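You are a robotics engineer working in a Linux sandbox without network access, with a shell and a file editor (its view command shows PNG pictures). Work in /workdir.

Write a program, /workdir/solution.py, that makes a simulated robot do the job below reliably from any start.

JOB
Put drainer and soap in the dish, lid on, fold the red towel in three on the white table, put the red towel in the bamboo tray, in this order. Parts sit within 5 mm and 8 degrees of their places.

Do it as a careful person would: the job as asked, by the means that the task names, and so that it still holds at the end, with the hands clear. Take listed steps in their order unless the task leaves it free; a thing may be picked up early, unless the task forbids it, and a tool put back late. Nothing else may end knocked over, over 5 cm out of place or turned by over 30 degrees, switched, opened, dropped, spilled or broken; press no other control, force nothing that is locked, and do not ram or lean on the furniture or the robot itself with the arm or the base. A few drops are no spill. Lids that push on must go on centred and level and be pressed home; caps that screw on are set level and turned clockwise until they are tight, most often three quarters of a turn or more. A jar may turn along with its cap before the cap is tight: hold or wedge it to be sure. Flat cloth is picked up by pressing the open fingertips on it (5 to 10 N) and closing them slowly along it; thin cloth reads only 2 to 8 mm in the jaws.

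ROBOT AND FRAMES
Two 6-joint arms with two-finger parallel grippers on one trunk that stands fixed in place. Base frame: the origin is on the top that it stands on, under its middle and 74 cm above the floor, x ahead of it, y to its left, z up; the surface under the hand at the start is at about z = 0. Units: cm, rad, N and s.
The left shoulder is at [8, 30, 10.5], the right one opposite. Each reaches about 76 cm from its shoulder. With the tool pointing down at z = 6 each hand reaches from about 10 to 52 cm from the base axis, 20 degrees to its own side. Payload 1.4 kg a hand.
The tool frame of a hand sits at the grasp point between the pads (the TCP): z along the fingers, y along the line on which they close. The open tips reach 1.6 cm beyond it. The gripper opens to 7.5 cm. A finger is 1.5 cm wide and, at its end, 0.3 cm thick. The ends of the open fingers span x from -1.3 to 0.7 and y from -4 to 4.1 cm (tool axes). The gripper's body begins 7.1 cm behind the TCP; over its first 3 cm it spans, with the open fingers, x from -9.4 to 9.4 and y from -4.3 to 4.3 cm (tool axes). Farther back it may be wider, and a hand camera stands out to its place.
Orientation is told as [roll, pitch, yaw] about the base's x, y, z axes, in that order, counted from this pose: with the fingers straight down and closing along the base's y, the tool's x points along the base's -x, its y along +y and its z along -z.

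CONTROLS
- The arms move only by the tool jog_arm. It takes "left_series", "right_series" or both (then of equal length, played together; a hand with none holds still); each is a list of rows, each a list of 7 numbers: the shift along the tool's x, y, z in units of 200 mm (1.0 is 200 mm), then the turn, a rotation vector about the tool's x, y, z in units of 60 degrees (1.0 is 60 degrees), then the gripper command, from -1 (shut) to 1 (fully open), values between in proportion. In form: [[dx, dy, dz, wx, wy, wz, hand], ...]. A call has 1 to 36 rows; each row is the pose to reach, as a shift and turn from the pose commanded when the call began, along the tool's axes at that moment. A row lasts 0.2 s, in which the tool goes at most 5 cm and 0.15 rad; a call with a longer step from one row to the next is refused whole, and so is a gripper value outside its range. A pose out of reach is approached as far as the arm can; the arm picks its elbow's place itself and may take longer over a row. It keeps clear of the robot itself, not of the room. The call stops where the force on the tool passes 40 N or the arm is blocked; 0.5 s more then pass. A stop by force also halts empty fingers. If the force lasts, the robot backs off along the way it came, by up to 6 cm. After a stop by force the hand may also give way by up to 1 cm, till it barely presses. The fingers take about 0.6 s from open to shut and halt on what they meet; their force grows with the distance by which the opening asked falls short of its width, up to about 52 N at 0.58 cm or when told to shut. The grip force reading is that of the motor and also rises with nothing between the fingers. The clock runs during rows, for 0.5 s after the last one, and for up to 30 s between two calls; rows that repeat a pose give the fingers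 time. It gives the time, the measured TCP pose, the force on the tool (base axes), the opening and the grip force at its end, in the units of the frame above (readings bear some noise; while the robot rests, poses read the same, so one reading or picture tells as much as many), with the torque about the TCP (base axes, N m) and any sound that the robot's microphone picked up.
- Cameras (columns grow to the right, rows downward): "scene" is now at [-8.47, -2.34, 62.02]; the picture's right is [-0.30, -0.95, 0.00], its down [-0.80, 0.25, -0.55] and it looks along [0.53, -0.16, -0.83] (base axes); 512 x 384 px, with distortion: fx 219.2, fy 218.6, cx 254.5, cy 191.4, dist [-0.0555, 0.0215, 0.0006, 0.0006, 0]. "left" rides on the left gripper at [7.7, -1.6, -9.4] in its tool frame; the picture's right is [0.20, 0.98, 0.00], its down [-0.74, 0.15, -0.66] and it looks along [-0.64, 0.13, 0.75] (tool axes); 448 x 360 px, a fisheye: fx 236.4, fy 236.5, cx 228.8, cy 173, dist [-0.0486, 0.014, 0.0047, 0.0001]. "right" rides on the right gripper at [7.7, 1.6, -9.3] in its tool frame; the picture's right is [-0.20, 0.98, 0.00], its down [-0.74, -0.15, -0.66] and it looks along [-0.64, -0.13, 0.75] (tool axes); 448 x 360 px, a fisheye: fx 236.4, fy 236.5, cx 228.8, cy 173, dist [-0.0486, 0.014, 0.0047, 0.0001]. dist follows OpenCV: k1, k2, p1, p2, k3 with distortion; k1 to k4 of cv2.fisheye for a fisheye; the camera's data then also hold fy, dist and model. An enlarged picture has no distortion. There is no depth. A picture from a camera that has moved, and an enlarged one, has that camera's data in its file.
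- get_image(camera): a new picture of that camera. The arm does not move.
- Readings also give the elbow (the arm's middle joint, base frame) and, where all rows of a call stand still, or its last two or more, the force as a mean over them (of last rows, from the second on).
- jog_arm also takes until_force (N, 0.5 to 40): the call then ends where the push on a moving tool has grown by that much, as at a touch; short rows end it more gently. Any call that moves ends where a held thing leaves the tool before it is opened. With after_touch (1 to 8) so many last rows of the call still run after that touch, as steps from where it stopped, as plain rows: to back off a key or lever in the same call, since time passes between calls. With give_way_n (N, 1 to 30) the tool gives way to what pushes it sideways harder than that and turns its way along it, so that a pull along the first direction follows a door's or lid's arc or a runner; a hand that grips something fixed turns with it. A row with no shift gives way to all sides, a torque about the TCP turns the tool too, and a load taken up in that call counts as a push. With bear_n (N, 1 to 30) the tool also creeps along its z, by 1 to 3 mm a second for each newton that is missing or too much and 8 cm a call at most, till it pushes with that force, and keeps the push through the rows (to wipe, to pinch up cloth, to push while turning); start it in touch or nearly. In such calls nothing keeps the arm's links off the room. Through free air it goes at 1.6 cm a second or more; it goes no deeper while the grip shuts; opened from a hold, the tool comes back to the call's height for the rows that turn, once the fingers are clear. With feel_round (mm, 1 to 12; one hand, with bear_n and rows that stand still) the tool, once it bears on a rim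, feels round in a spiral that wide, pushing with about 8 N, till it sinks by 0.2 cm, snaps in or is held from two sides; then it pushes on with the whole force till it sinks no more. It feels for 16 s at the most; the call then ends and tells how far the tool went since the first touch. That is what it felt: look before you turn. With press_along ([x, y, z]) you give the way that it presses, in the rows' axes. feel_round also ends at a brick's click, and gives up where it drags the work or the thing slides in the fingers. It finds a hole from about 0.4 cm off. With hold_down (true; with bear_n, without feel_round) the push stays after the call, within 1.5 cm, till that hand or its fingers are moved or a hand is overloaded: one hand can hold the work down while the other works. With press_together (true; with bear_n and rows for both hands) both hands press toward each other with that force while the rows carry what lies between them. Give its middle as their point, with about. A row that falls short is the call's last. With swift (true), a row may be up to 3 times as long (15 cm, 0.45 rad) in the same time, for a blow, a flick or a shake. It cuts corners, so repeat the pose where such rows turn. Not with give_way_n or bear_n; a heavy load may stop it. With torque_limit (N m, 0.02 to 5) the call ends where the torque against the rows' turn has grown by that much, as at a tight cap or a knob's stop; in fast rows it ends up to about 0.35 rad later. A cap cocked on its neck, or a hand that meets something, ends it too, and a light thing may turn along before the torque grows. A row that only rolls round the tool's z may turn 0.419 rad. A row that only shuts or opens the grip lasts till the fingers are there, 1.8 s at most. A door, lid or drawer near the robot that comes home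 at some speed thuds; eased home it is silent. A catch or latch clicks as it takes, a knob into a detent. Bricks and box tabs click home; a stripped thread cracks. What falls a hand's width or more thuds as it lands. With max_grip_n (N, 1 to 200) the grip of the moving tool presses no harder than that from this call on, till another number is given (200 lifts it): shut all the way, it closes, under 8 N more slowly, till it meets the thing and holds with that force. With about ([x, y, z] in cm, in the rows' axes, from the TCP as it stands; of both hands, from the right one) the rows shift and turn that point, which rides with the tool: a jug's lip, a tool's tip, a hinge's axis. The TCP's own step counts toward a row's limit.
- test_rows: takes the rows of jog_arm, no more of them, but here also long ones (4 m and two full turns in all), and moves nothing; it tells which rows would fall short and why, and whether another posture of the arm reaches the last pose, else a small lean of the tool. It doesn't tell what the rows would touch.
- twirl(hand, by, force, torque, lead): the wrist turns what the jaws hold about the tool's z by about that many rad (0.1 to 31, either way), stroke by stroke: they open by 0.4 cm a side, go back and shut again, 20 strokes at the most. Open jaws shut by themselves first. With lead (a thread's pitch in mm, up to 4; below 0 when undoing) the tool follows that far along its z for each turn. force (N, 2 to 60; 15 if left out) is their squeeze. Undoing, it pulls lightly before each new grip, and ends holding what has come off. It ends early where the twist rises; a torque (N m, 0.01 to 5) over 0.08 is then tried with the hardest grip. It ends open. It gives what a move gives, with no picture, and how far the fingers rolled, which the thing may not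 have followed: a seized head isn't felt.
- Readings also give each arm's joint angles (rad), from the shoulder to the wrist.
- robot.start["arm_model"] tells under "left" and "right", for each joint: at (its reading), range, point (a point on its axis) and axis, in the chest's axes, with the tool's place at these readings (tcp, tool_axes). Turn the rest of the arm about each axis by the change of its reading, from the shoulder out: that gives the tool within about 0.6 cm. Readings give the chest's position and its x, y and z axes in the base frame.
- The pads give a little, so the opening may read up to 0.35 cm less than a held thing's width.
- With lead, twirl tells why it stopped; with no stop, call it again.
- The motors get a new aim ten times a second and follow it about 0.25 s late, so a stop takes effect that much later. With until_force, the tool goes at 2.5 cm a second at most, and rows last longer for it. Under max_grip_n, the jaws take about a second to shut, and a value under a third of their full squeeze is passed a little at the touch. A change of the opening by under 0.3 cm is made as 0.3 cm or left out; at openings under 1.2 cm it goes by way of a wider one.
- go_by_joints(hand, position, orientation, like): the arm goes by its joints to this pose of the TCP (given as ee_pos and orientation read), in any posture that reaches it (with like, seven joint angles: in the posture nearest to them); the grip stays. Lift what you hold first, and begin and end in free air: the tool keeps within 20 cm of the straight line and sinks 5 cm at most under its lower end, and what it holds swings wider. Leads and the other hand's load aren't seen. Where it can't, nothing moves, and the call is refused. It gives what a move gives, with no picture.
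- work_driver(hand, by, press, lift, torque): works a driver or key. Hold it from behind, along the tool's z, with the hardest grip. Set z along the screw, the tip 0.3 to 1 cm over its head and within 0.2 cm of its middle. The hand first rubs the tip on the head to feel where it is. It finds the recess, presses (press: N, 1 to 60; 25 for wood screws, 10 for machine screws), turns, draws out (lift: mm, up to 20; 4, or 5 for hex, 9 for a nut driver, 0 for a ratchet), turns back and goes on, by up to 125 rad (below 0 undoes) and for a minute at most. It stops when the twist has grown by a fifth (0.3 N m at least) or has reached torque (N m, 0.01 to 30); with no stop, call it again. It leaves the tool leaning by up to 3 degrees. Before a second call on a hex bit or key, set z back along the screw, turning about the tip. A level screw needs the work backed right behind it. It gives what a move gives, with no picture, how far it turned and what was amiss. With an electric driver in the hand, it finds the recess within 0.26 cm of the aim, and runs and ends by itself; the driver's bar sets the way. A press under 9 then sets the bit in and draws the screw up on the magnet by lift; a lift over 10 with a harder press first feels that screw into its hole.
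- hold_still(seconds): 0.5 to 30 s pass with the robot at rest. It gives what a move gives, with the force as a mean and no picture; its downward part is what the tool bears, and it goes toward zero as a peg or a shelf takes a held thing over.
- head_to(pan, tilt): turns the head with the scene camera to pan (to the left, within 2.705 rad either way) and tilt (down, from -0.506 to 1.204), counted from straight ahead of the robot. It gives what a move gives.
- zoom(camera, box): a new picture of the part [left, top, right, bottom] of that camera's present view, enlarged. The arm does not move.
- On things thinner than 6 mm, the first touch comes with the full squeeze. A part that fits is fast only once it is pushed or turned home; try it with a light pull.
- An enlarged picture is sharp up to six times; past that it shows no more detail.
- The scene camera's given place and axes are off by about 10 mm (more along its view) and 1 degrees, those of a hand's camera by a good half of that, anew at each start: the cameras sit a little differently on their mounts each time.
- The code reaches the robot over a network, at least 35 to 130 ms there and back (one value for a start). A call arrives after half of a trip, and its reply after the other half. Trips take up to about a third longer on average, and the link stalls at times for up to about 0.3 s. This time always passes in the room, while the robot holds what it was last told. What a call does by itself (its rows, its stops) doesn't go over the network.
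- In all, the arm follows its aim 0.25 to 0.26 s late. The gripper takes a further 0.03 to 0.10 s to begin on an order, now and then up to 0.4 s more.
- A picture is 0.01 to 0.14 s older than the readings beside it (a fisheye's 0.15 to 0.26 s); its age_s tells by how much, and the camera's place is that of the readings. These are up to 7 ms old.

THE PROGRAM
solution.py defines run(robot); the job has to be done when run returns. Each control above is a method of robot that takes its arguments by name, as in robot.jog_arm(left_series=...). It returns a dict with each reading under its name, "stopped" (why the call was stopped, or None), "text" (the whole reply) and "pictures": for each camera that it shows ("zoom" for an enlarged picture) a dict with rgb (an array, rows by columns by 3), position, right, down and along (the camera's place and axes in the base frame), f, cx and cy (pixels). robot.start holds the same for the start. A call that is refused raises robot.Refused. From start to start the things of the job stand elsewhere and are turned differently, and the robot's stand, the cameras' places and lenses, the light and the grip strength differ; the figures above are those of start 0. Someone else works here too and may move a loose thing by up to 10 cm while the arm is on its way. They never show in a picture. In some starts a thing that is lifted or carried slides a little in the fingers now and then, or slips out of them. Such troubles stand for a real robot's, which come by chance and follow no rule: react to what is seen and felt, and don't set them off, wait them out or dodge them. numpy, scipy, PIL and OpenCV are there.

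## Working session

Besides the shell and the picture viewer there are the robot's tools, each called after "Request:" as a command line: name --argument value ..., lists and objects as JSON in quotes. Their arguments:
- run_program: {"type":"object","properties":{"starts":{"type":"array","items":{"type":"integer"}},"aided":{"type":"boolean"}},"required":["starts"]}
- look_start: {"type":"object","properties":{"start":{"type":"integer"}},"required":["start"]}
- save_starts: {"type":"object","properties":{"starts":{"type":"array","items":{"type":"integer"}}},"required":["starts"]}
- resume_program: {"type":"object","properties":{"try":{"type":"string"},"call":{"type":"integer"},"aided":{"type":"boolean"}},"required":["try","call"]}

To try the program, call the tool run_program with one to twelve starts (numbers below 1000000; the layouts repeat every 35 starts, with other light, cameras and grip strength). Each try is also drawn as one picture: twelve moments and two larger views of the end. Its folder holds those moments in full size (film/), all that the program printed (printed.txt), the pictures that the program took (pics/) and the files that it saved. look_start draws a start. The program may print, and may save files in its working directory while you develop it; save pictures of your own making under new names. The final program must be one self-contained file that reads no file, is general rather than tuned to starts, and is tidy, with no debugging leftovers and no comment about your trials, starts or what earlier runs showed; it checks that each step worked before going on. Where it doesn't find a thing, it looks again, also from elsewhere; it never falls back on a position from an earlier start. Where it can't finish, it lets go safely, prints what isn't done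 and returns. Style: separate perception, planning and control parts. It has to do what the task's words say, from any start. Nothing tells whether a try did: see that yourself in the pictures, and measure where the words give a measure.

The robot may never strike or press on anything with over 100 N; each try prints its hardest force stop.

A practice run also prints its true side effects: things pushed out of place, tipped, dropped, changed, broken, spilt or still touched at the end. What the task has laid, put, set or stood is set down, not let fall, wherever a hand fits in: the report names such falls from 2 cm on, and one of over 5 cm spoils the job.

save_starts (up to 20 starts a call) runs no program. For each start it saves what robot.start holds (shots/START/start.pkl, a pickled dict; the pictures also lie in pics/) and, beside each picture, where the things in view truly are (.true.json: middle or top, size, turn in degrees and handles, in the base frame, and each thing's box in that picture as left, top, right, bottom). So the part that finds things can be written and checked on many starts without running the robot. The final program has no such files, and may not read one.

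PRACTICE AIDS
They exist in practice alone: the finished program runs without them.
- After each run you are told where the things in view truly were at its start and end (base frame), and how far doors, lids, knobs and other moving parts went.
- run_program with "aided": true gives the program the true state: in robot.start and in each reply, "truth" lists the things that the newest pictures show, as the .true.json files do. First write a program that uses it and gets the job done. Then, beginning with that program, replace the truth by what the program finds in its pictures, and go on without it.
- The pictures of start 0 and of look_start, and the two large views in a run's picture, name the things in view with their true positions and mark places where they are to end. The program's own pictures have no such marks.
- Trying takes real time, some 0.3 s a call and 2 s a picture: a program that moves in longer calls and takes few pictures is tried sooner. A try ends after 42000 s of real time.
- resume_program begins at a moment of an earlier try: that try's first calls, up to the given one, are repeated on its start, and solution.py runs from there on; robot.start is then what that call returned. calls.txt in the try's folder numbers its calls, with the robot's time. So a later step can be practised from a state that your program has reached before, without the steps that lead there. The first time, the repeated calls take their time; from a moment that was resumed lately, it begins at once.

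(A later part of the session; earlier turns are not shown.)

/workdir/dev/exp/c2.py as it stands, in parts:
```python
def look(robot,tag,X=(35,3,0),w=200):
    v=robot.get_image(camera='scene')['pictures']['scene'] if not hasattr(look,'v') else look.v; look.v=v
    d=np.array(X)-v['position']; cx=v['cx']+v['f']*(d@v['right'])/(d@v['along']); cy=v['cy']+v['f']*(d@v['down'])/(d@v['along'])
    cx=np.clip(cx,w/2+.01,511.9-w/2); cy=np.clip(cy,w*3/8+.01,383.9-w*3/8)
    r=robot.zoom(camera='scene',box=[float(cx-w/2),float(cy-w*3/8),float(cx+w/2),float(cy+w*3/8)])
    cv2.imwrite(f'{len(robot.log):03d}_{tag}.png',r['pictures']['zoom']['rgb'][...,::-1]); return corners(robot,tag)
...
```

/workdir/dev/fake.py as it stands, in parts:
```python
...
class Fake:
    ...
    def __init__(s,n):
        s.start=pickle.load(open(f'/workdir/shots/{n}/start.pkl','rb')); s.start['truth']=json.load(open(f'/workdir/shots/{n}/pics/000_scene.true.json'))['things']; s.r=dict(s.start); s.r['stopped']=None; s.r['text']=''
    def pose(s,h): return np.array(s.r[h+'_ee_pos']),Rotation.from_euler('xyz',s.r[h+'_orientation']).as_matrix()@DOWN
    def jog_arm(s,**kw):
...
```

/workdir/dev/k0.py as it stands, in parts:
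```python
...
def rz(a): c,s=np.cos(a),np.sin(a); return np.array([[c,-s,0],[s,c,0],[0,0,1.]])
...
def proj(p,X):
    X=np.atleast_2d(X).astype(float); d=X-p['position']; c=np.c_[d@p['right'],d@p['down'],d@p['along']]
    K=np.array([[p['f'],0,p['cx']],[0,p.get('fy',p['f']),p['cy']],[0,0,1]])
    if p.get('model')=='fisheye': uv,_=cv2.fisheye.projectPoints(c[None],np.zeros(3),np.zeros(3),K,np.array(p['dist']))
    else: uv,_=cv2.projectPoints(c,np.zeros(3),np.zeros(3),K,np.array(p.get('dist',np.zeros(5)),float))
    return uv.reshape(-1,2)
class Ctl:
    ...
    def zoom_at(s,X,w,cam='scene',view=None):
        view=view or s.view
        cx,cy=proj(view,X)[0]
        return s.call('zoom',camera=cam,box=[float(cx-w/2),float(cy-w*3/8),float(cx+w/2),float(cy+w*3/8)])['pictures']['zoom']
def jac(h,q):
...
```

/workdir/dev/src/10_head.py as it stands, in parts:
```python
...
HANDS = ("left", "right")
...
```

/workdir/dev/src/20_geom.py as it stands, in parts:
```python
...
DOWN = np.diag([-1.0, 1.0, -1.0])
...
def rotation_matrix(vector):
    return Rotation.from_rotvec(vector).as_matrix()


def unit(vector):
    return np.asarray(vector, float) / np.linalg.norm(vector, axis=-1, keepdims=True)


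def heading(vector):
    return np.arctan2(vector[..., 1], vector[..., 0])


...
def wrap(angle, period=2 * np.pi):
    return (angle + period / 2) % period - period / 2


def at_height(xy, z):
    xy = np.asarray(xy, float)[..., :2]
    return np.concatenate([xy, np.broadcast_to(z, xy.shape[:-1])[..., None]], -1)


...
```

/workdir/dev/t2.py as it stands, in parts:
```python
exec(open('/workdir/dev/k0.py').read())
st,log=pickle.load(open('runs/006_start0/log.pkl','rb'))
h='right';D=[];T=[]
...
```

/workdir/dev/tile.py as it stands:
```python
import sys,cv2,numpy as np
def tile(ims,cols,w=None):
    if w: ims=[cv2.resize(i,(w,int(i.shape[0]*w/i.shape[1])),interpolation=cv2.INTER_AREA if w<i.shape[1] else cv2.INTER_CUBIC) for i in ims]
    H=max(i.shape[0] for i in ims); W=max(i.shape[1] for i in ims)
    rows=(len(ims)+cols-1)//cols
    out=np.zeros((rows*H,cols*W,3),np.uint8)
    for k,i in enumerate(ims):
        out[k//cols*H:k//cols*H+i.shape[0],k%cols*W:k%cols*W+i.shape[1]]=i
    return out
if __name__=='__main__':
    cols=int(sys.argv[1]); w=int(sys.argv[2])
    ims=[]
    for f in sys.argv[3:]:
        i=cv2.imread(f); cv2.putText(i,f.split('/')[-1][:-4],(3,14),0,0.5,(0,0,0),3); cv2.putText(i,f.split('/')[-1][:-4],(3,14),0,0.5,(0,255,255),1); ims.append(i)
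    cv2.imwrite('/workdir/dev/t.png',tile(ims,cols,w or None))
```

View /workdir/dev/t.png

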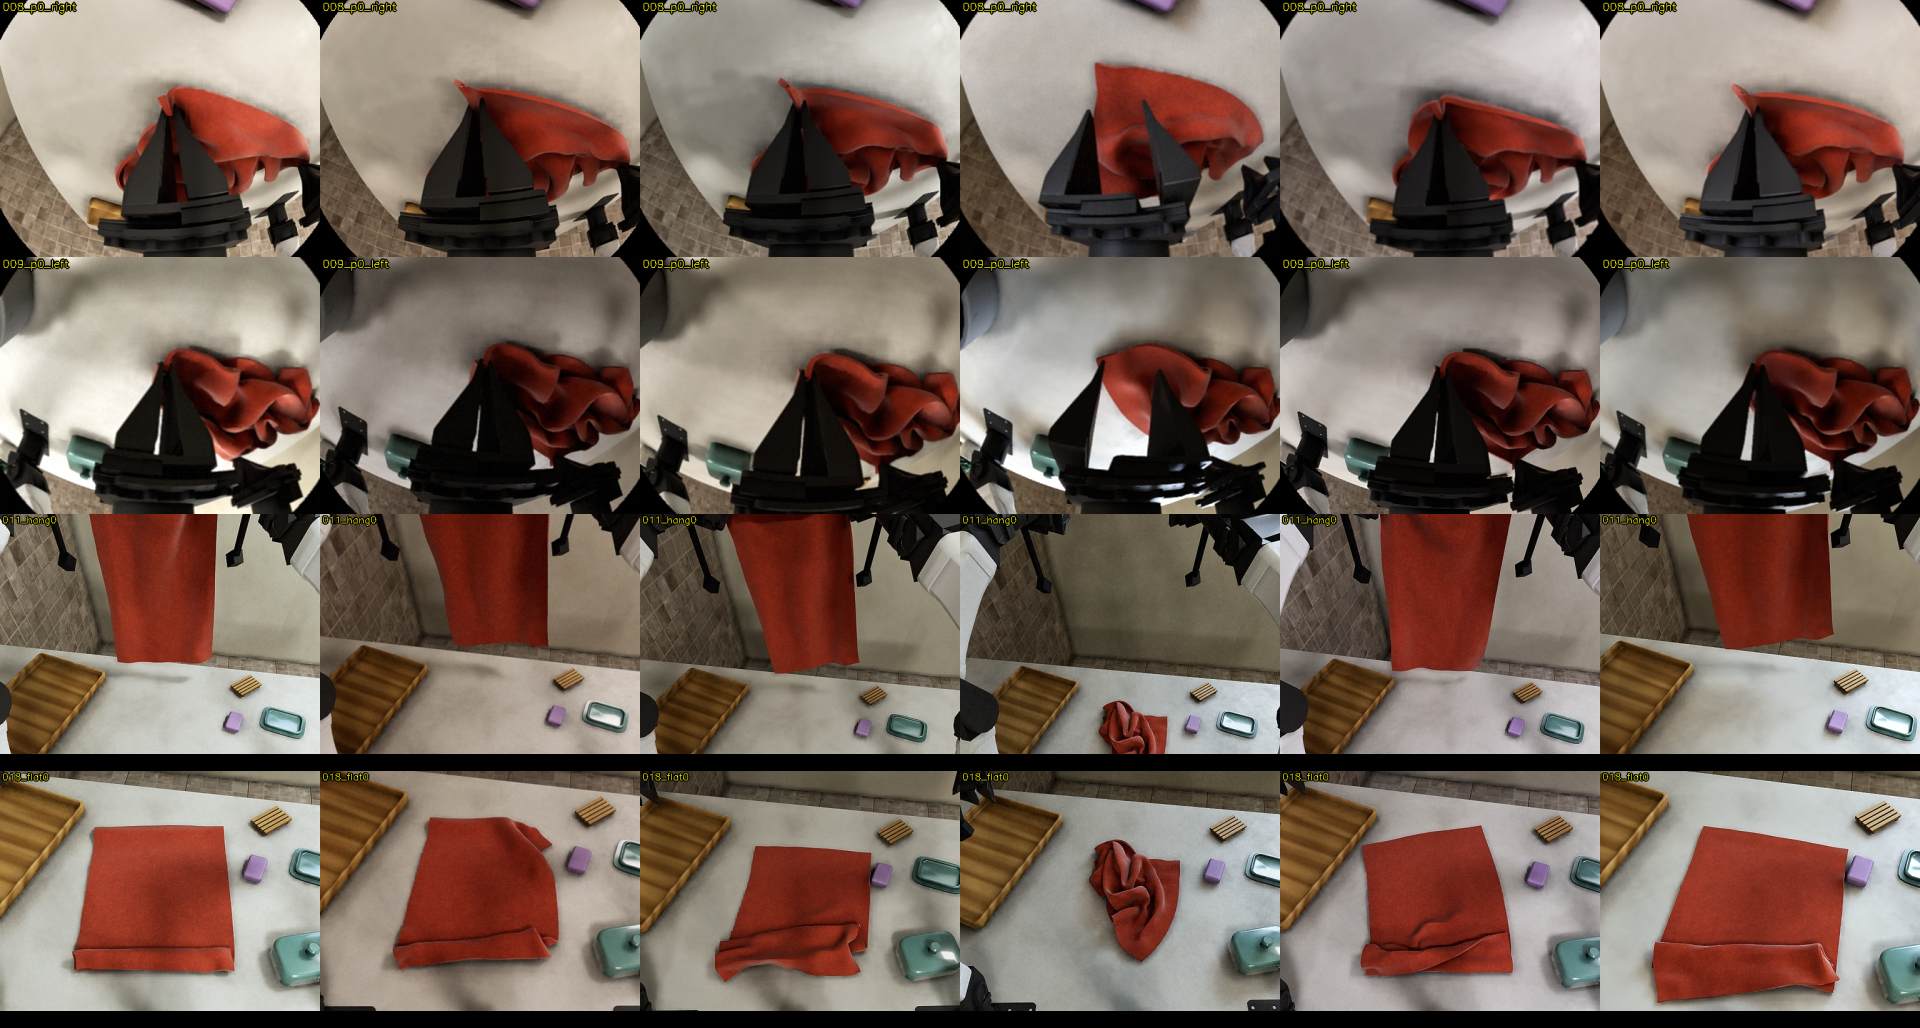

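```bash
cd /workdir && for s in 22 57 92 162 197; do echo == $s; grep -E "shut|lift|hang|flat0|laid|fold|!" runs/012_start$s/out.txt | sed 's/err.*F/F/' | sed -n '7,13p' | cut -c1-130; done; python3 dev/tile.py 5 380 $(for k in p1_right p1_left hang1 fold1; do for s in 22 57 92 162 197; do ls runs/012_start$s/*$k.png; done; done)
```

```text
== 22
21 55s/452 shut left [48.66,15.47,2.19] F [2.70,-2.00,7.80] w 0.00 39.50
21 55s/452 shut right [48.45,-10.58,2.06] F [-2.10,-1.20,4.80] w 0.50 11.50
22 56s/462 lift left [47.79,15.64,5.54] F [-2.60,0.60,-1.80] w 0.00 39.20
23 56s/464 lift right [47.66,-10.85,5.4] F [-10.60,-6.10,-3.30] w 0.47 11.30
26 59s/500 hang1 [[60.90,-13.40,45.40],[63.60,-5.30,23.10],[56.90,-13.40,2.00],[67.40,-11.70,12.50]] 0.10 49.70
27 64s/545 ! jog_arm  [left hand out of reach, approached as far as the arm can: row 21 (row 21: the arm would meet the other arm;
28 64s/546 laid1 [[27.70,-13.30,11.90],[30.30,4.20,0.50],[49.30,-6.20,0.30],[51.00,-11.60,0.70]] 0.29 18.40
== 57
21 54s/430 shut left [46.66,13.34,2.1] F [0.50,0.80,6.70] w 0.46 16.30
21 54s/430 shut right [42.61,-10.82,2.0] F [2.30,2.20,8.60] w 0.37 11.10
22 54s/440 lift left [46.43,13.31,5.64] F [-5.60,2.40,-3.00] w 0.46 16.20
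23 54s/442 lift right [42.33,-11.05,4.53] F [-2.80,-1.60,-3.90] w 0.35 10.50
26 59s/486 hang1 [[60.00,-7.70,43.00],[61.90,15.30,39.60],[59.00,14.70,13.10],[60.20,-10.90,15.80]] 0.14 51.00
27 63s/523 ! jog_arm  [left hand out of reach, approached as far as the arm can: row 15 (row 15: the arm would meet the other arm;
28 63s/524 laid1 [[35.70,-7.20,18.30],[38.20,17.30,18.80],[41.90,16.40,0.50],[41.10,-13.10,0.30]] 0.20 28.50
== 92
21 43s/310 ! jog_arm stopped in row 11 (left hand): the held thing left the tool; the commanded pose is now the measured one 
21 43s/310 shut left [48.76,11.31,2.15] F [1.40,0.00,0.30] w 1.67 1.00
21 43s/310 shut right [46.56,-13.85,2.1] F [0.60,0.60,0.30] w 1.70 0.10
22 44s/316 lift left [48.99,11.34,5.44] F [-13.40,6.60,-4.30] w 4.45 0.00
23 44s/317 lift right [46.65,-14.16,5.96] F [-9.10,-3.00,-2.00] w 4.49 0.00
26 48s/326 hang1 [[47.70,-16.10,0.30],[50.70,12.80,0.30],[14.60,16.20,0.30],[16.40,-10.60,0.30]] 0.70 3.50
28 54s/337 laid1 [[47.70,-16.10,0.30],[50.70,12.80,0.30],[14.60,16.20,0.30],[16.40,-10.60,0.30]] 0.70 3.50
== 162
21 50s/362 shut left [48.05,20.34,1.81] F [2.90,-0.20,8.10] w 0.31 5.90
21 50s/362 shut right [54.36,-4.39,1.79] F [-1.10,-0.10,4.00] w 0.39 14.50
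22 52s/375 ! jog_arm stopped in row 2 (left hand): the held thing left the tool; the commanded pose is now the measured one 
22 52s/375 lift left [47.67,20.55,4.96] F [0.20,-0.30,-0.70] w 0.00 38.70
23 52s/376 lift right [53.83,-4.69,5.08] F [0.30,-0.80,0.10] w 0.39 14.60
26 56s/408 hang1 [[57.60,-10.90,51.90],[67.40,-13.80,24.60],[46.30,-5.30,0.30],[69.90,-20.60,7.50]] 0.15 51.90
28 62s/450 laid1 [[22.10,-10.60,13.40],[34.70,-4.00,0.30],[46.00,-4.60,0.30],[58.90,-5.90,0.30]] 0.40 13.40
== 197
21 48s/357 shut left [50.74,11.2,2.04] F [2.50,0.10,7.10] w 0.22 51.00
21 48s/357 shut right [45.71,-15.17,1.83] F [3.40,3.30,6.80] w 0.22 51.20
22 49s/372 ! jog_arm stopped in row 2 (right hand): the held thing left the tool; the commanded pose is now the measured one 
22 49s/372 lift left [50.76,11.34,6.01] F [0.70,0.00,0.90] w 0.22 51.00
23 49s/374 lift right [45.29,-15.31,4.39] F [0.00,-0.40,-0.10] w 0.00 38.70
26 54s/408 hang1 [[66.10,13.70,20.80],[59.20,17.00,47.40],[56.10,12.80,2.40],[56.00,6.20,0.60]] 0.14 47.40
28 59s/451 laid1 [[28.00,11.70,0.40],[20.60,17.50,12.30],[56.10,11.30,0.80],[56.40,6.70,0.60]] 0.36 12.30
```

View /workdir/dev/t.png

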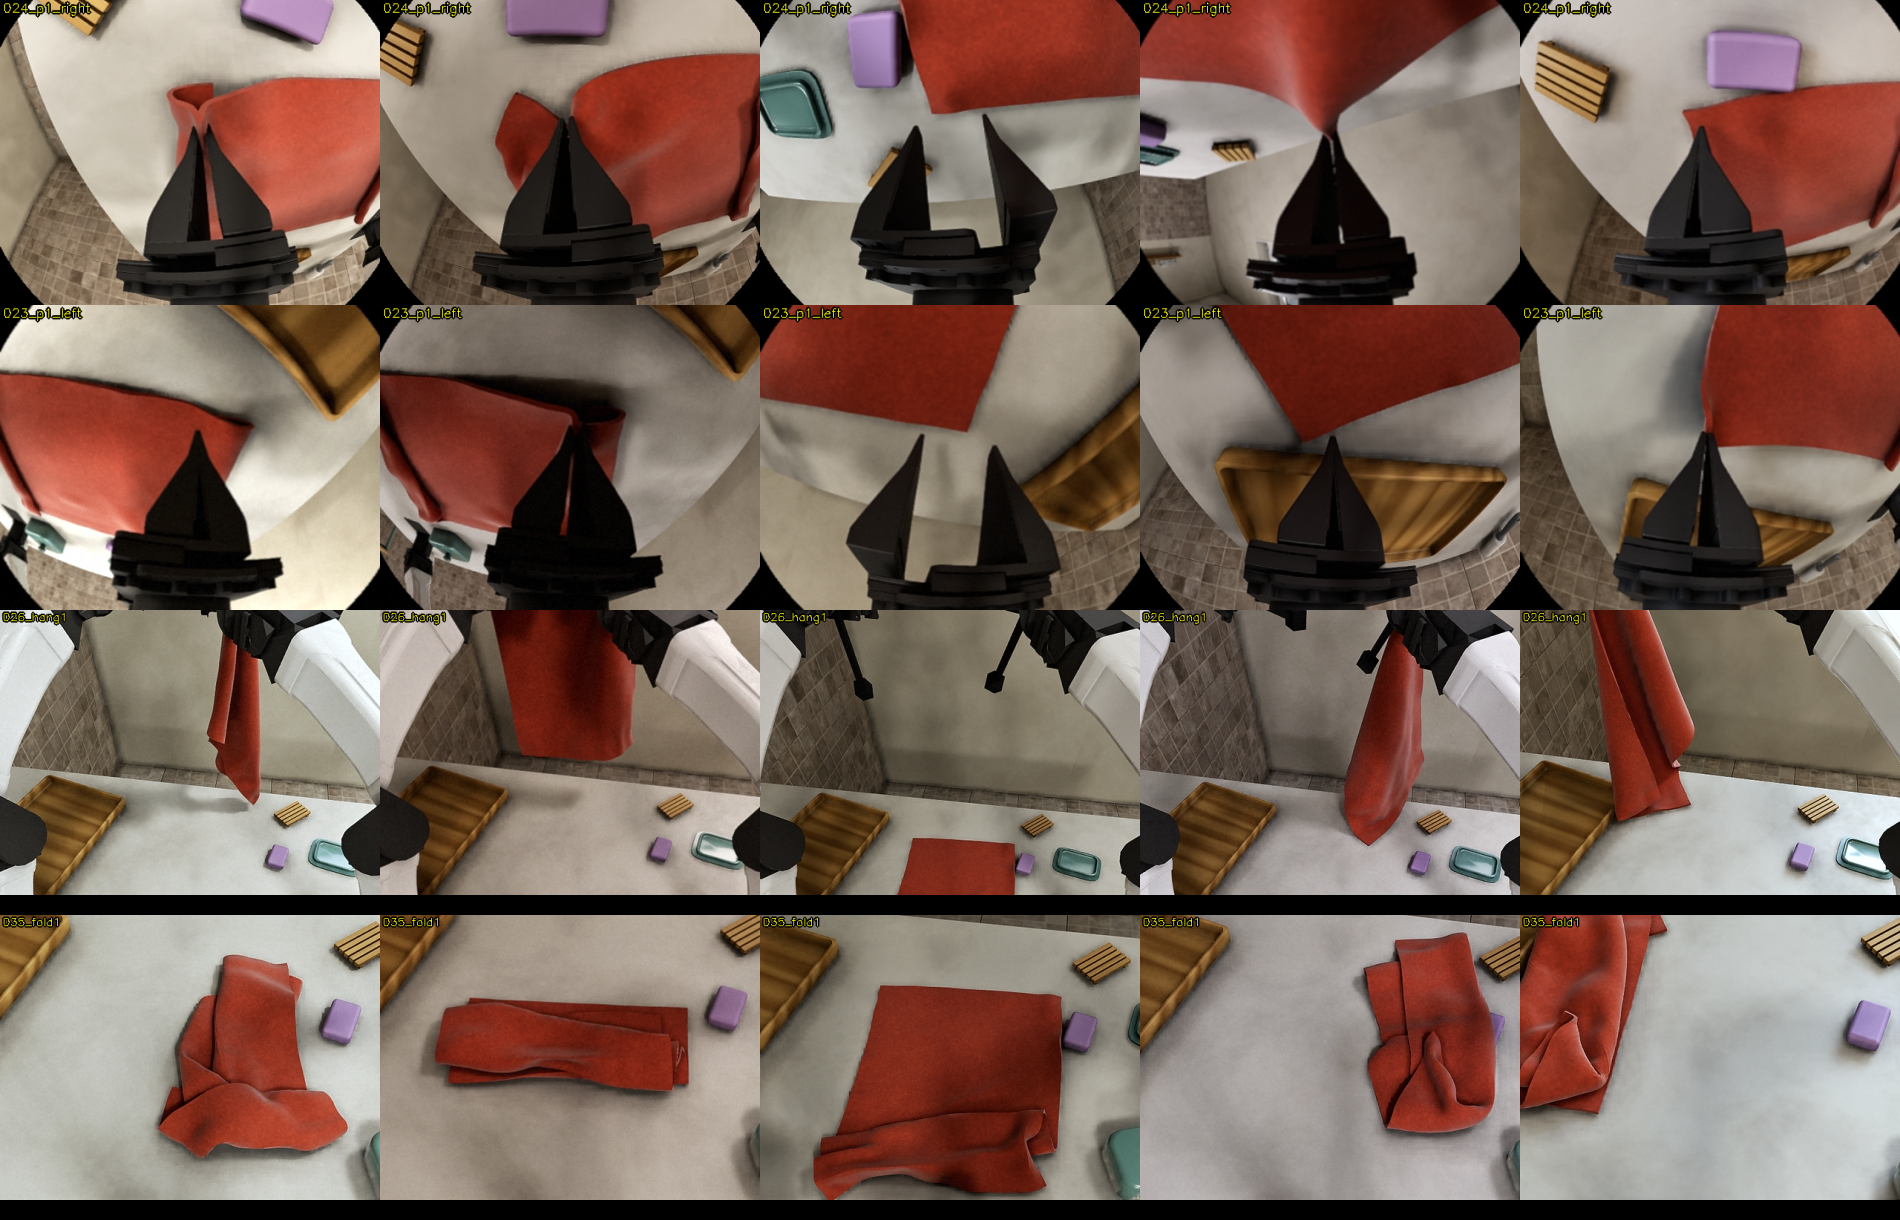

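```bash
cd /workdir
cat > /tmp/a.py <<'E'
import sys; sys.path.insert(0,'/workdir/dev')
from k0 import *; from tile import tile
st,log=pickle.load(open('runs/006_start0/log.pkl','rb'))
T={t['name']:t for t in st['truth']}; ims=[]
for n,name,kw,r,cmd in log:
    if name=='get_image' and kw['camera']=='right':
        p=r['pictures']['right']; im=p['rgb'][...,::-1].copy()
        for t in T.values():
            if 'foot_top_z' in t:
                a=np.radians(t['yaw']); 
                for z in t['foot_top_z']:
                    c=np.array([[1,1],[1,-1],[-1,-1],[-1,1],[1,1]])*np.array(t['size'][:2])/2; c=np.concatenate([np.linspace(u,v,8) for u,v in zip(c,c[1:])])
                    X=np.c_[c,np.zeros(len(c))]@rz(a).T+[*t['centre'][:2],z]
                    if ((X-p['position'])@p['along']).min()>1: cv2.polylines(im,[(proj(p,X)*16).astype(np.int32)],False,(0,255,255),1,cv2.LINE_AA,4)
        cv2.putText(im,str(n),(5,20),0,.6,(0,255,0),2); ims.append(im)
print(len(ims)); cv2.imwrite('dev/t.png',tile(ims[:12],4))
E
python3 /tmp/a.py
```

```text
15
```

View /workdir/dev/t.png

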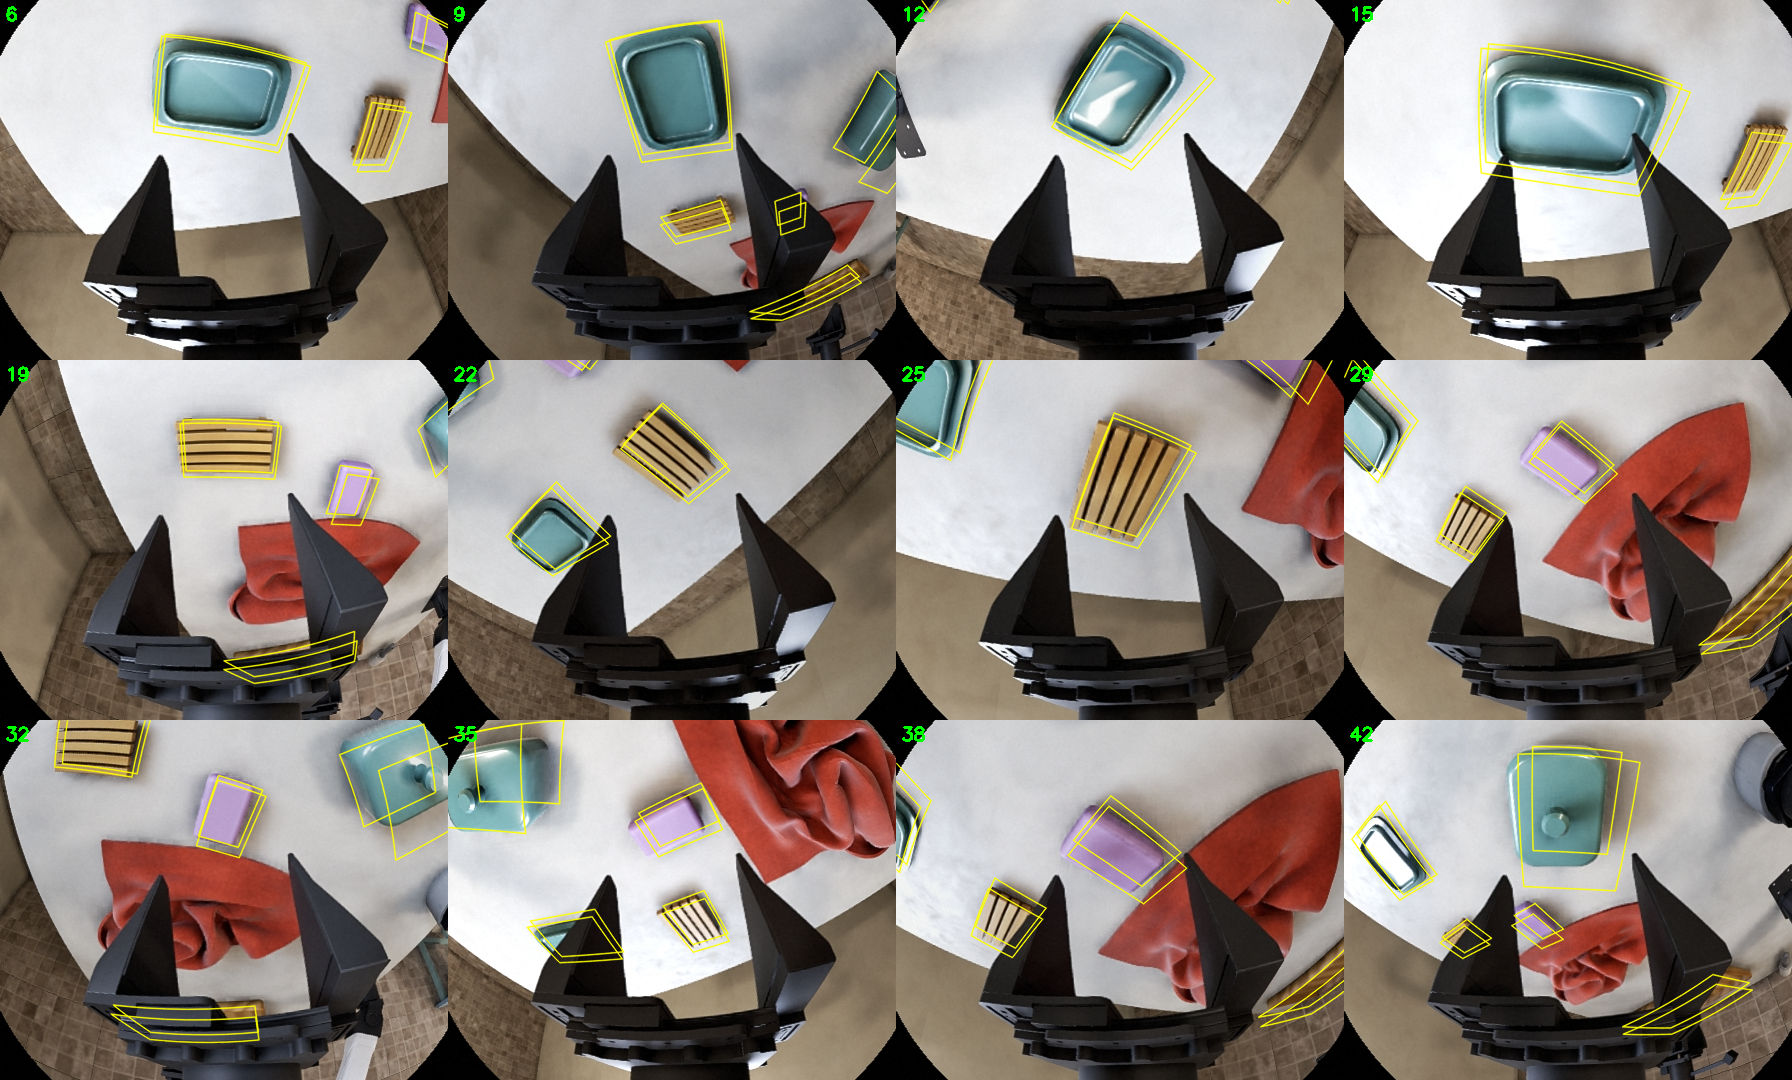

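```bash
cd /workdir && cat > dev/src/40_percep.py <<'E'
# ======================================================================================================================
# Perception: cameras and colours
# ======================================================================================================================

@dataclass
class View:
    """A picture with its camera. The columns of `axes` are the picture's right, its down and the line of sight."""
    rgb: np.ndarray
    position: np.ndarray
    axes: np.ndarray
    matrix: np.ndarray
    distortion: np.ndarray
    fisheye: bool

    @classmethod
    def of(cls, picture):
        matrix = np.array([[picture["f"], 0, picture["cx"]], [0, picture.get("fy", picture["f"]), picture["cy"]],
                           [0, 0, 1.0]])
        axes = Rotation.from_matrix(np.array([picture["right"], picture["down"], picture["along"]]).T).as_matrix()
        return cls(np.asarray(picture["rgb"]), np.array(picture["position"], float), axes, matrix,
                   np.array(picture.get("dist", np.zeros(5)), float), picture.get("model") == "fisheye")

    def moved(self, correction):
        """The same picture from a camera that is shifted and turned by six numbers in its own axes."""
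        return replace(self, position=self.position + self.axes @ correction[:3],
                       axes=self.axes @ rotation_matrix(correction[3:]))

    def project(self, points):
        local = (np.asarray(points, float) - self.position) @ self.axes
        across = np.maximum(np.hypot(local[..., 0], local[..., 1]), 1e-9)
        if self.fisheye:
            angle = np.arctan2(across, local[..., 2])
            flat = local[..., :2] * (angle * np.polyval([*self.distortion[::-1], 1], angle ** 2) / across)[..., None]
        else:
            k1, k2, p1, p2, k3 = self.distortion
            x, y = np.moveaxis(local[..., :2] / np.maximum(local[..., 2:], 1e-3), -1, 0)
            r2 = x * x + y * y
            gain = np.polyval([k3, k2, k1, 1], np.minimum(r2, 3.0))
            flat = np.stack([x * gain + 2 * p1 * x * y + p2 * (r2 + 2 * x * x),
                             y * gain + 2 * p2 * x * y + p1 * (r2 + 2 * y * y)], -1)
        return flat * self.matrix[[0, 1], [0, 1]] + self.matrix[:2, 2]

    def rays(self, pixels):
        pixels = np.asarray(pixels, float)
        flat = (pixels - self.matrix[:2, 2]) / self.matrix[[0, 1], [0, 1]]
        if self.fisheye:
            angle = radius = np.maximum(np.linalg.norm(flat, axis=-1, keepdims=True), 1e-9)
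            for _ in range(6):
                angle = radius / np.polyval([*self.distortion[::-1], 1], angle ** 2)
            local = np.concatenate([flat / radius * np.sin(angle), np.cos(angle)], -1)
        else:
            if self.distortion.any():
                flat = cv2.undistortPoints(pixels.reshape(-1, 1, 2), self.matrix, self.distortion).reshape(flat.shape)
            local = unit(at_height(flat, 1.0))
        return local @ self.axes.T

    def on_plane(self, pixels, height):
        """Where the pixels' rays meet the level plane at this height."""
        rays = self.rays(pixels)
        return self.position + rays * ((height - self.position[2]) / np.minimum(rays[..., 2], -1e-3))[..., None]

    def sees(self, points, border=2):
        pixels = self.project(points)
        ahead = (np.asarray(points, float) - self.position) @ self.axes[:, 2] > 0.5
        return ahead & np.all((pixels >= border) & (pixels < np.array(self.rgb.shape[1::-1]) - 1 - border), -1)


def sample(image, pixels):
    """Interpolated values of an image at an array of pixel places."""
    pixels = np.asarray(pixels, np.float32)
    grid = pixels.reshape(-1, pixels.shape[-2], 2) if pixels.ndim > 1 else pixels.reshape(1, 1, 2)
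    values = cv2.remap(image, grid, None, cv2.INTER_LINEAR, borderMode=cv2.BORDER_REPLICATE)
    return values.reshape(pixels.shape[:-1] + image.shape[2:])


E
cat > dev/lib.py <<'E'
import glob,pickle,json,sys,os
sys.path.insert(0,'/workdir/dev')
for _f in sorted(glob.glob('/workdir/dev/src/*.py')): exec(compile(open(_f).read(),_f,'exec'))
from tile import tile
np.set_printoptions(precision=2,suppress=True,linewidth=170)
def note(*a): pass
def shot(n):
    s=pickle.load(open(f'/workdir/shots/{n}/start.pkl','rb')); s['truth']=json.load(open(f'/workdir/shots/{n}/pics/000_scene.true.json'))['things']; return s
def rpose(r,h): return np.array(r[h+'_ee_pos']),Rotation.from_euler('xyz',r[h+'_orientation']).as_matrix()@DOWN
def bgr(v): return np.ascontiguousarray(v.rgb[...,::-1])
def dots(im,P,c=(0,255,255),r=1):
    for p in np.reshape(P,(-1,2)):
        if np.all(np.abs(p)<5000): cv2.circle(im,tuple((p*16).astype(int).tolist()),int(r*16),c,-1,cv2.LINE_AA,4)
def poly(im,P,c=(0,255,255),closed=True): cv2.polylines(im,[(np.clip(P,-3000,3000)*16).astype(np.int32)],closed,c,1,cv2.LINE_AA,4)
def label(im,t): cv2.putText(im,str(t),(3,14),0,0.5,(0,0,0),3); cv2.putText(im,str(t),(3,14),0,0.5,(0,255,255),1); return im
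def show(ims,cols,w=None): cv2.imwrite('/workdir/dev/t.png',tile(ims,cols,w))
def runlog(d): return pickle.load(open(f'/workdir/runs/{d}/log.pkl','rb'))
def find(T,key): return next((t for t in T if key in t['name'] and 'inside' not in t['name']),None)
E
cat > /tmp/a.py <<'E'
exec(open('/workdir/dev/lib.py').read())
ims=[]
for n in range(12):
    s=shot(n)
    for h in HANDS:
        if h not in s['pictures']: print(n,h,'none'); continue
        v=View.of(s['pictures'][h]); p,R=rpose(s,h)
        if n<4: print(n,h,R.T@(v.position-p),(R.T@v.axes)[:,2],v.matrix[[0,1,0,1],[0,1,2,2]],v.rgb.shape, np.abs(v.project(v.position+v.rays(np.array([[10,20.],[400,300]]))*5)-[[10,20],[400,300]]).max())
        for side in(-1,1):
            T=p+np.array([[-1.3,side*3.75,1.6],[0.7,side*3.75,1.6],[0.7,side*4.05,1.6],[-1.3,side*4.05,1.6]])@R.T; u=v.project(T); c=u.mean(0).round().astype(int)
            im=cv2.resize(bgr(v)[c[1]-25:c[1]+35,c[0]-25:c[0]+25],None,fx=4,fy=4,interpolation=cv2.INTER_CUBIC); poly(im,(u-(c-25)+.5)*4-.5); ims.append(label(im,f'{n}{h[0]}'))
show(ims[:40],8)
E
python3 /tmp/a.py
```

```text
0 left [ 7.68 -1.78 -9.33] [-0.64  0.13  0.76] [236.4 236.5 228.8 173. ] (360, 448, 3) 3.99677162477019e-08
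0 right [ 7.61  1.52 -9.25] [-0.64 -0.13  0.76] [236.4 236.5 228.8 173. ] (360, 448, 3) 3.996780151283019e-08
1 left [ 7.68 -1.77 -9.34] [-0.64  0.13  0.75] [236.4 236.5 228.8 173. ] (360, 448, 3) 3.996780151283019e-08
1 right [ 7.6   1.53 -9.26] [-0.64 -0.13  0.75] [236.4 236.5 228.8 173. ] (360, 448, 3) 3.996763098257361e-08
2 left [ 7.68 -1.77 -9.3 ] [-0.64  0.13  0.75] [236.4 236.5 228.8 173. ] (360, 448, 3) 3.996765940428304e-08
2 right [ 7.6   1.53 -9.23] [-0.64 -0.13  0.75] [236.4 236.5 228.8 173. ] (360, 448, 3) 3.99677162477019e-08
3 left [ 7.68 -1.76 -9.33] [-0.64  0.13  0.75] [236.4 236.5 228.8 173. ] (360, 448, 3) 3.996774466941133e-08
3 right [ 7.63  1.49 -9.26] [-0.64 -0.13  0.75] [236.4 236.5 228.8 173. ] (360, 448, 3) 3.996768782599247e-08
```

View /workdir/dev/t.png

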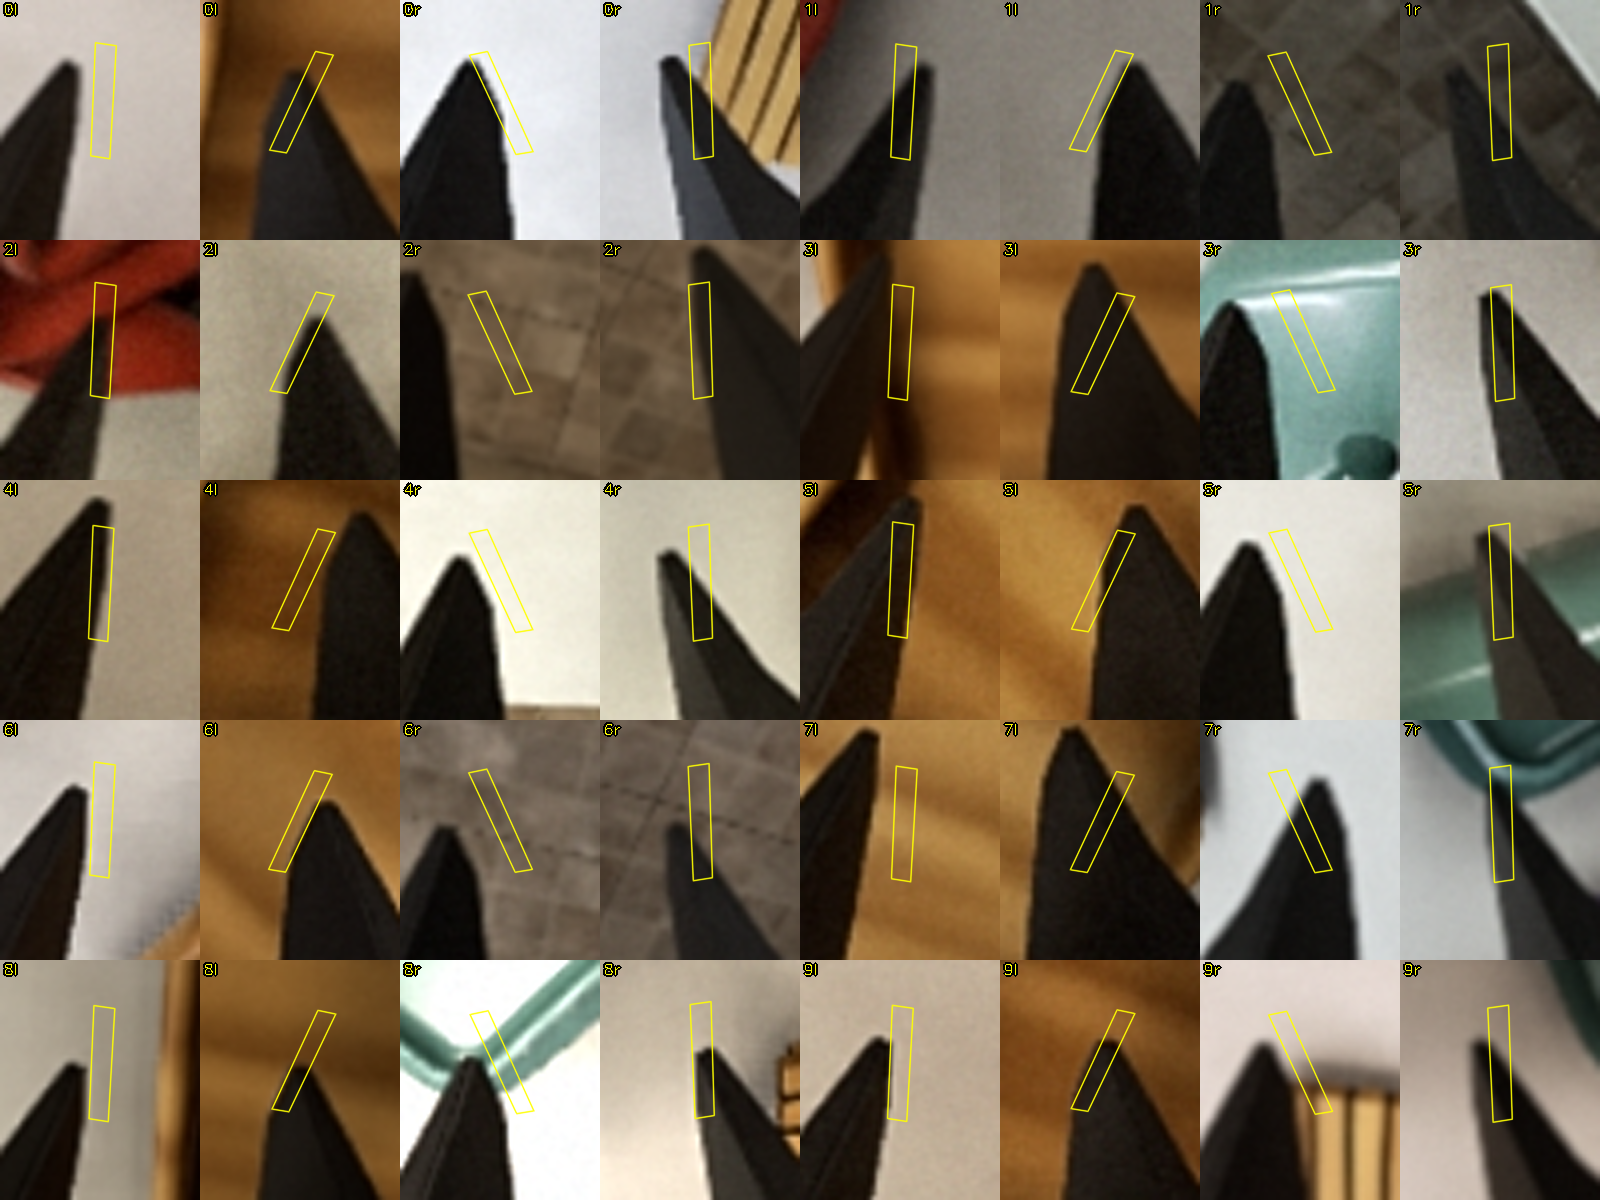

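```bash
cd /workdir && cat > /tmp/a.py <<'E'
exec(open('/workdir/dev/lib.py').read())
def white(rgb):
    p=rgb[::3,::3].reshape(-1,3).astype(np.float32); hi,lo=p.max(1),p.min(1)
    p=p[(hi<250)&(lo>0.55*hi)&(lo>40)]; p=p[p.sum(1)>=np.percentile(p.sum(1),60)]; return np.median(p/p.mean(1,keepdims=True),0)
S={}; F=[]
for n in range(40):
    s=shot(n)
    for cam in ('scene','left','right'):
        v=View.of(s['pictures'][cam]); w=white(v.rgb); S.setdefault('white'+cam,[]).append(w)
        if cam=='scene': F.append([*v.matrix[[0,0,1],[0,2,2]],*v.position,*s['head pan, tilt'],heading(v.axes[:,2]),np.arcsin(-v.axes[2,2]),*v.rgb.shape[:2]])
        hsv=cv2.cvtColor((v.rgb/w/255).astype(np.float32),cv2.COLOR_RGB2HSV)
        for t in json.load(open(f'shots/{n}/pics/000_{cam}.true.json'))['things']:
            if 'box' not in t: continue
            l,tp,r,b=t['box']; x=hsv[max(tp,0):b,max(l,0):r].reshape(-1,3); h0={'red':5,'tea':170,'pur':280,'sla':35,'bam':35,'suc':130}.get(t['name'][:3])
            if h0 is None or len(x)<30: continue
            dh=wrap(x[:,0]-h0,360); x=np.c_[dh+h0,x[:,1:]][(abs(dh)<40)&(x[:,1]>0.15)&(x[:,2]>.12)]
            if len(x)>25: S.setdefault(t['name'],[]).append(np.median(x,0))
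for k,x in S.items(): print(k,len(x),np.percentile(x,[0,5,50,95,100],axis=0).T.round(2).tolist())
print(np.percentile(F,[0,50,100],axis=0))
E
python3 /tmp/a.py
```

```text
whitescene 40 [[0.99, 0.99, 1.05, 1.11, 1.11], [0.99, 0.99, 1.01, 1.03, 1.03], [0.86, 0.88, 0.93, 1.0, 1.01]]
teal soap dish 76 [[154.55, 162.93, 176.2, 186.5, 198.06], [0.2, 0.23, 0.28, 0.34, 0.36], [0.21, 0.3, 0.47, 0.64, 0.74]]
slatted soap drainer 87 [[29.06, 32.69, 34.91, 39.1, 41.07], [0.18, 0.27, 0.48, 0.65, 0.77], [0.29, 0.36, 0.55, 0.75, 0.8]]
purple soap bar 85 [[254.98, 261.81, 272.89, 288.03, 307.69], [0.2, 0.23, 0.28, 0.33, 0.35], [0.35, 0.44, 0.67, 0.89, 0.98]]
teal china lid 57 [[154.77, 163.32, 174.96, 181.76, 184.23], [0.22, 0.23, 0.28, 0.33, 0.35], [0.22, 0.35, 0.47, 0.61, 0.65]]
red towel 108 [[5.98, 6.77, 8.21, 11.28, 29.96], [0.17, 0.61, 0.75, 0.8, 0.83], [0.18, 0.27, 0.44, 0.57, 0.63]]
bamboo tray 84 [[7.11, 31.19, 32.97, 33.95, 34.43], [0.56, 0.61, 0.66, 0.71, 0.76], [0.27, 0.33, 0.44, 0.57, 0.6]]
whiteleft 40 [[1.01, 1.02, 1.07, 1.12, 1.15], [1.0, 1.0, 1.01, 1.03, 1.04], [0.83, 0.86, 0.92, 0.97, 0.99]]
whiteright 40 [[0.96, 0.99, 1.04, 1.12, 1.13], [0.99, 0.99, 1.01, 1.02, 1.03], [0.85, 0.87, 0.95, 1.01, 1.02]]
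succulent 5 [[136.56, 138.28, 146.57, 150.44, 150.95], [0.33, 0.33, 0.35, 0.36, 0.36], [0.26, 0.26, 0.3, 0.35, 0.36]]
[[180.6  254.5  191.4  -10.05  -2.93  60.43  -0.41   0.83  -0.41   0.82 384.   512.  ]
 [218.   254.5  191.4   -9.25  -1.27  61.25  -0.19   1.09  -0.19   1.09 384.   512.  ]
 [267.4  254.5  191.4   -7.11   1.77  63.38   0.26   1.21   0.26   1.21 384.   512.  ]]
```

```bash
cd /workdir && cat >> dev/src/40_percep.py <<'E'
# Hue, how far it may stray (degrees) and the least saturation of each material, after white balance.
COLOURS = {"red": (6, 14, 0.38), "wood": (35, 13, 0.36), "teal": (176, 30, 0.12), "purple": (276, 42, 0.12)}
FINGERTIP = np.array([0.45, 0.13, 1.6])


def white_point(rgb):
    """The colour of the bright, nearly grey surfaces in a picture, with a mean of one."""
    pixels = rgb[::3, ::3].reshape(-1, 3).astype(np.float32)
    high, low = pixels.max(1), pixels.min(1)
    pixels = pixels[(high < 250) & (low > 0.55 * high) & (low > 40)]
    if len(pixels) < 200:
        return None
    pixels = pixels[pixels.sum(1) >= np.percentile(pixels.sum(1), 60)]
    return np.median(pixels / pixels.mean(1, keepdims=True), 0)


def balanced(rgb, white):
    """The picture as floats without its colour cast; burnt-out pixels stay white."""
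    rgb = rgb.astype(np.float32)
    burnt = np.clip((rgb.max(-1, keepdims=True) - 240) / 15, 0, 1) * (rgb.min(-1, keepdims=True) > 190)
    return (rgb / white * (1 - burnt) + rgb.max(-1, keepdims=True) * burnt).astype(np.float32) / 255


def colour_mask(rgb, material):
    hue, spread, saturation = COLOURS[material]
    hsv = cv2.cvtColor(cv2.GaussianBlur(rgb, (0, 0), 0.8), cv2.COLOR_RGB2HSV)
    return (np.abs(wrap(hsv[..., 0] - hue, 360)) < spread) & (hsv[..., 1] > saturation) & \
        (hsv[..., 1] * hsv[..., 2] > 0.045)


def fingertips(pose, opening):
    """The two corners of the fingers that stand out farthest in the hand's own picture."""
    return pose[0] + (FINGERTIP + [0, opening / 2, 0]) * [[1, -1, 1], [1, 1, 1]] @ pose[1].T


def find_fingertip(brightness, guess):
    """The apex of the dark finger that reaches up to about this pixel, or None where the contrast is poor."""
    zoom, (left, top) = 4, np.round(guess).astype(int) - (28, 24)
    window = cv2.resize(brightness[top:top + 64, left:left + 56], None, fx=zoom, fy=zoom, interpolation=cv2.INTER_CUBIC)
    dark, bright = np.percentile(window, 6), np.percentile(window[:40 * zoom], 30)
    if bright < 1.7 * dark + 0.06:
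        return None
    labels, _ = ndimage.label(window < (1.2 * dark + 0.8 * bright) / 2)
    at_foot = np.bincount(labels[-1], minlength=2)[1:]
    rows, columns = np.nonzero(labels == at_foot.argmax() + 1)
    if not at_foot.any() or rows.min() == 0:
        return None
    apex = rows < rows.min() + 2 * zoom
    return (np.array([columns[apex].mean(), rows.min()]) + 0.5) / zoom - 0.5 + (left, top)


def mount_correction(view, tips, brightness):
    """The shift of a hand's camera that puts the fingertips where its picture shows them, or None."""
    found = [find_fingertip(brightness, pixel) for pixel in view.project(tips)]
    if any(pixel is None for pixel in found):
        return None
    spread = np.array([0.4, 0.4, 0.5, 0.01, 0.01, 0.01])
    fit = least_squares(lambda x: np.append((view.moved(x * spread).project(tips) - found).ravel() / 0.5, x), np.zeros(6))
    return fit.x * spread if fit.cost < 14 else None


E
cat > /tmp/a.py <<'E'
exec(open('/workdir/dev/lib.py').read())
A={}; ims=[]; C=[]
for n in range(40):
    s=shot(n)
    for h in HANDS:
        v=View.of(s['pictures'][h]); p,R=rpose(s,h); V=balanced(v.rgb,white_point(v.rgb)).max(-1); T=fingertips((p,R),s[h+'_width'])
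        f=[find_fingertip(V,u) for u in v.project(T)]
        if any(x is None for x in f): continue
        c=mount_correction(v,T,V)
        if c is None: print('rej',n,h); continue
        C.append(c); r=v.rays(np.array(f))@R; o=R.T@(v.position-p); X=o+r*((1.6-o[2])/r[:,2:]); A.setdefault(h,[]).append(X[:,:2].ravel())
        for u in f:
            c=u.round().astype(int); im=cv2.resize(bgr(v)[c[1]-10:c[1]+20,c[0]-15:c[0]+15],None,fx=4,fy=4,interpolation=cv2.INTER_CUBIC); dots(im,(u-(c-[15,10])+.5)*4-.5,r=2); ims.append(im)
for h,x in A.items(): x=np.array(x); print(h,len(x),x.mean(0),x.std(0),'spacing',(x[:,3]-x[:,1]).mean(),(x[:,3]-x[:,1]).std(),(x[:,2]-x[:,0]).std())
print(np.std(C,0))
show(ims[:96],16)
E
python3 /tmp/a.py
```

```text
rej 10 left
rej 10 right
left 33 [ 0.56 -4.12  0.56  3.74] [0.41 0.34 0.4  0.38] spacing 7.869178864660724 0.42428509835873857 0.06736787488103749
right 38 [ 0.41 -3.98  0.41  3.86] [0.38 0.4  0.37 0.39] spacing 7.832585693137413 0.4144304059893305 0.07454276080257
[0.27 0.29 0.72 0.   0.   0.01]
```

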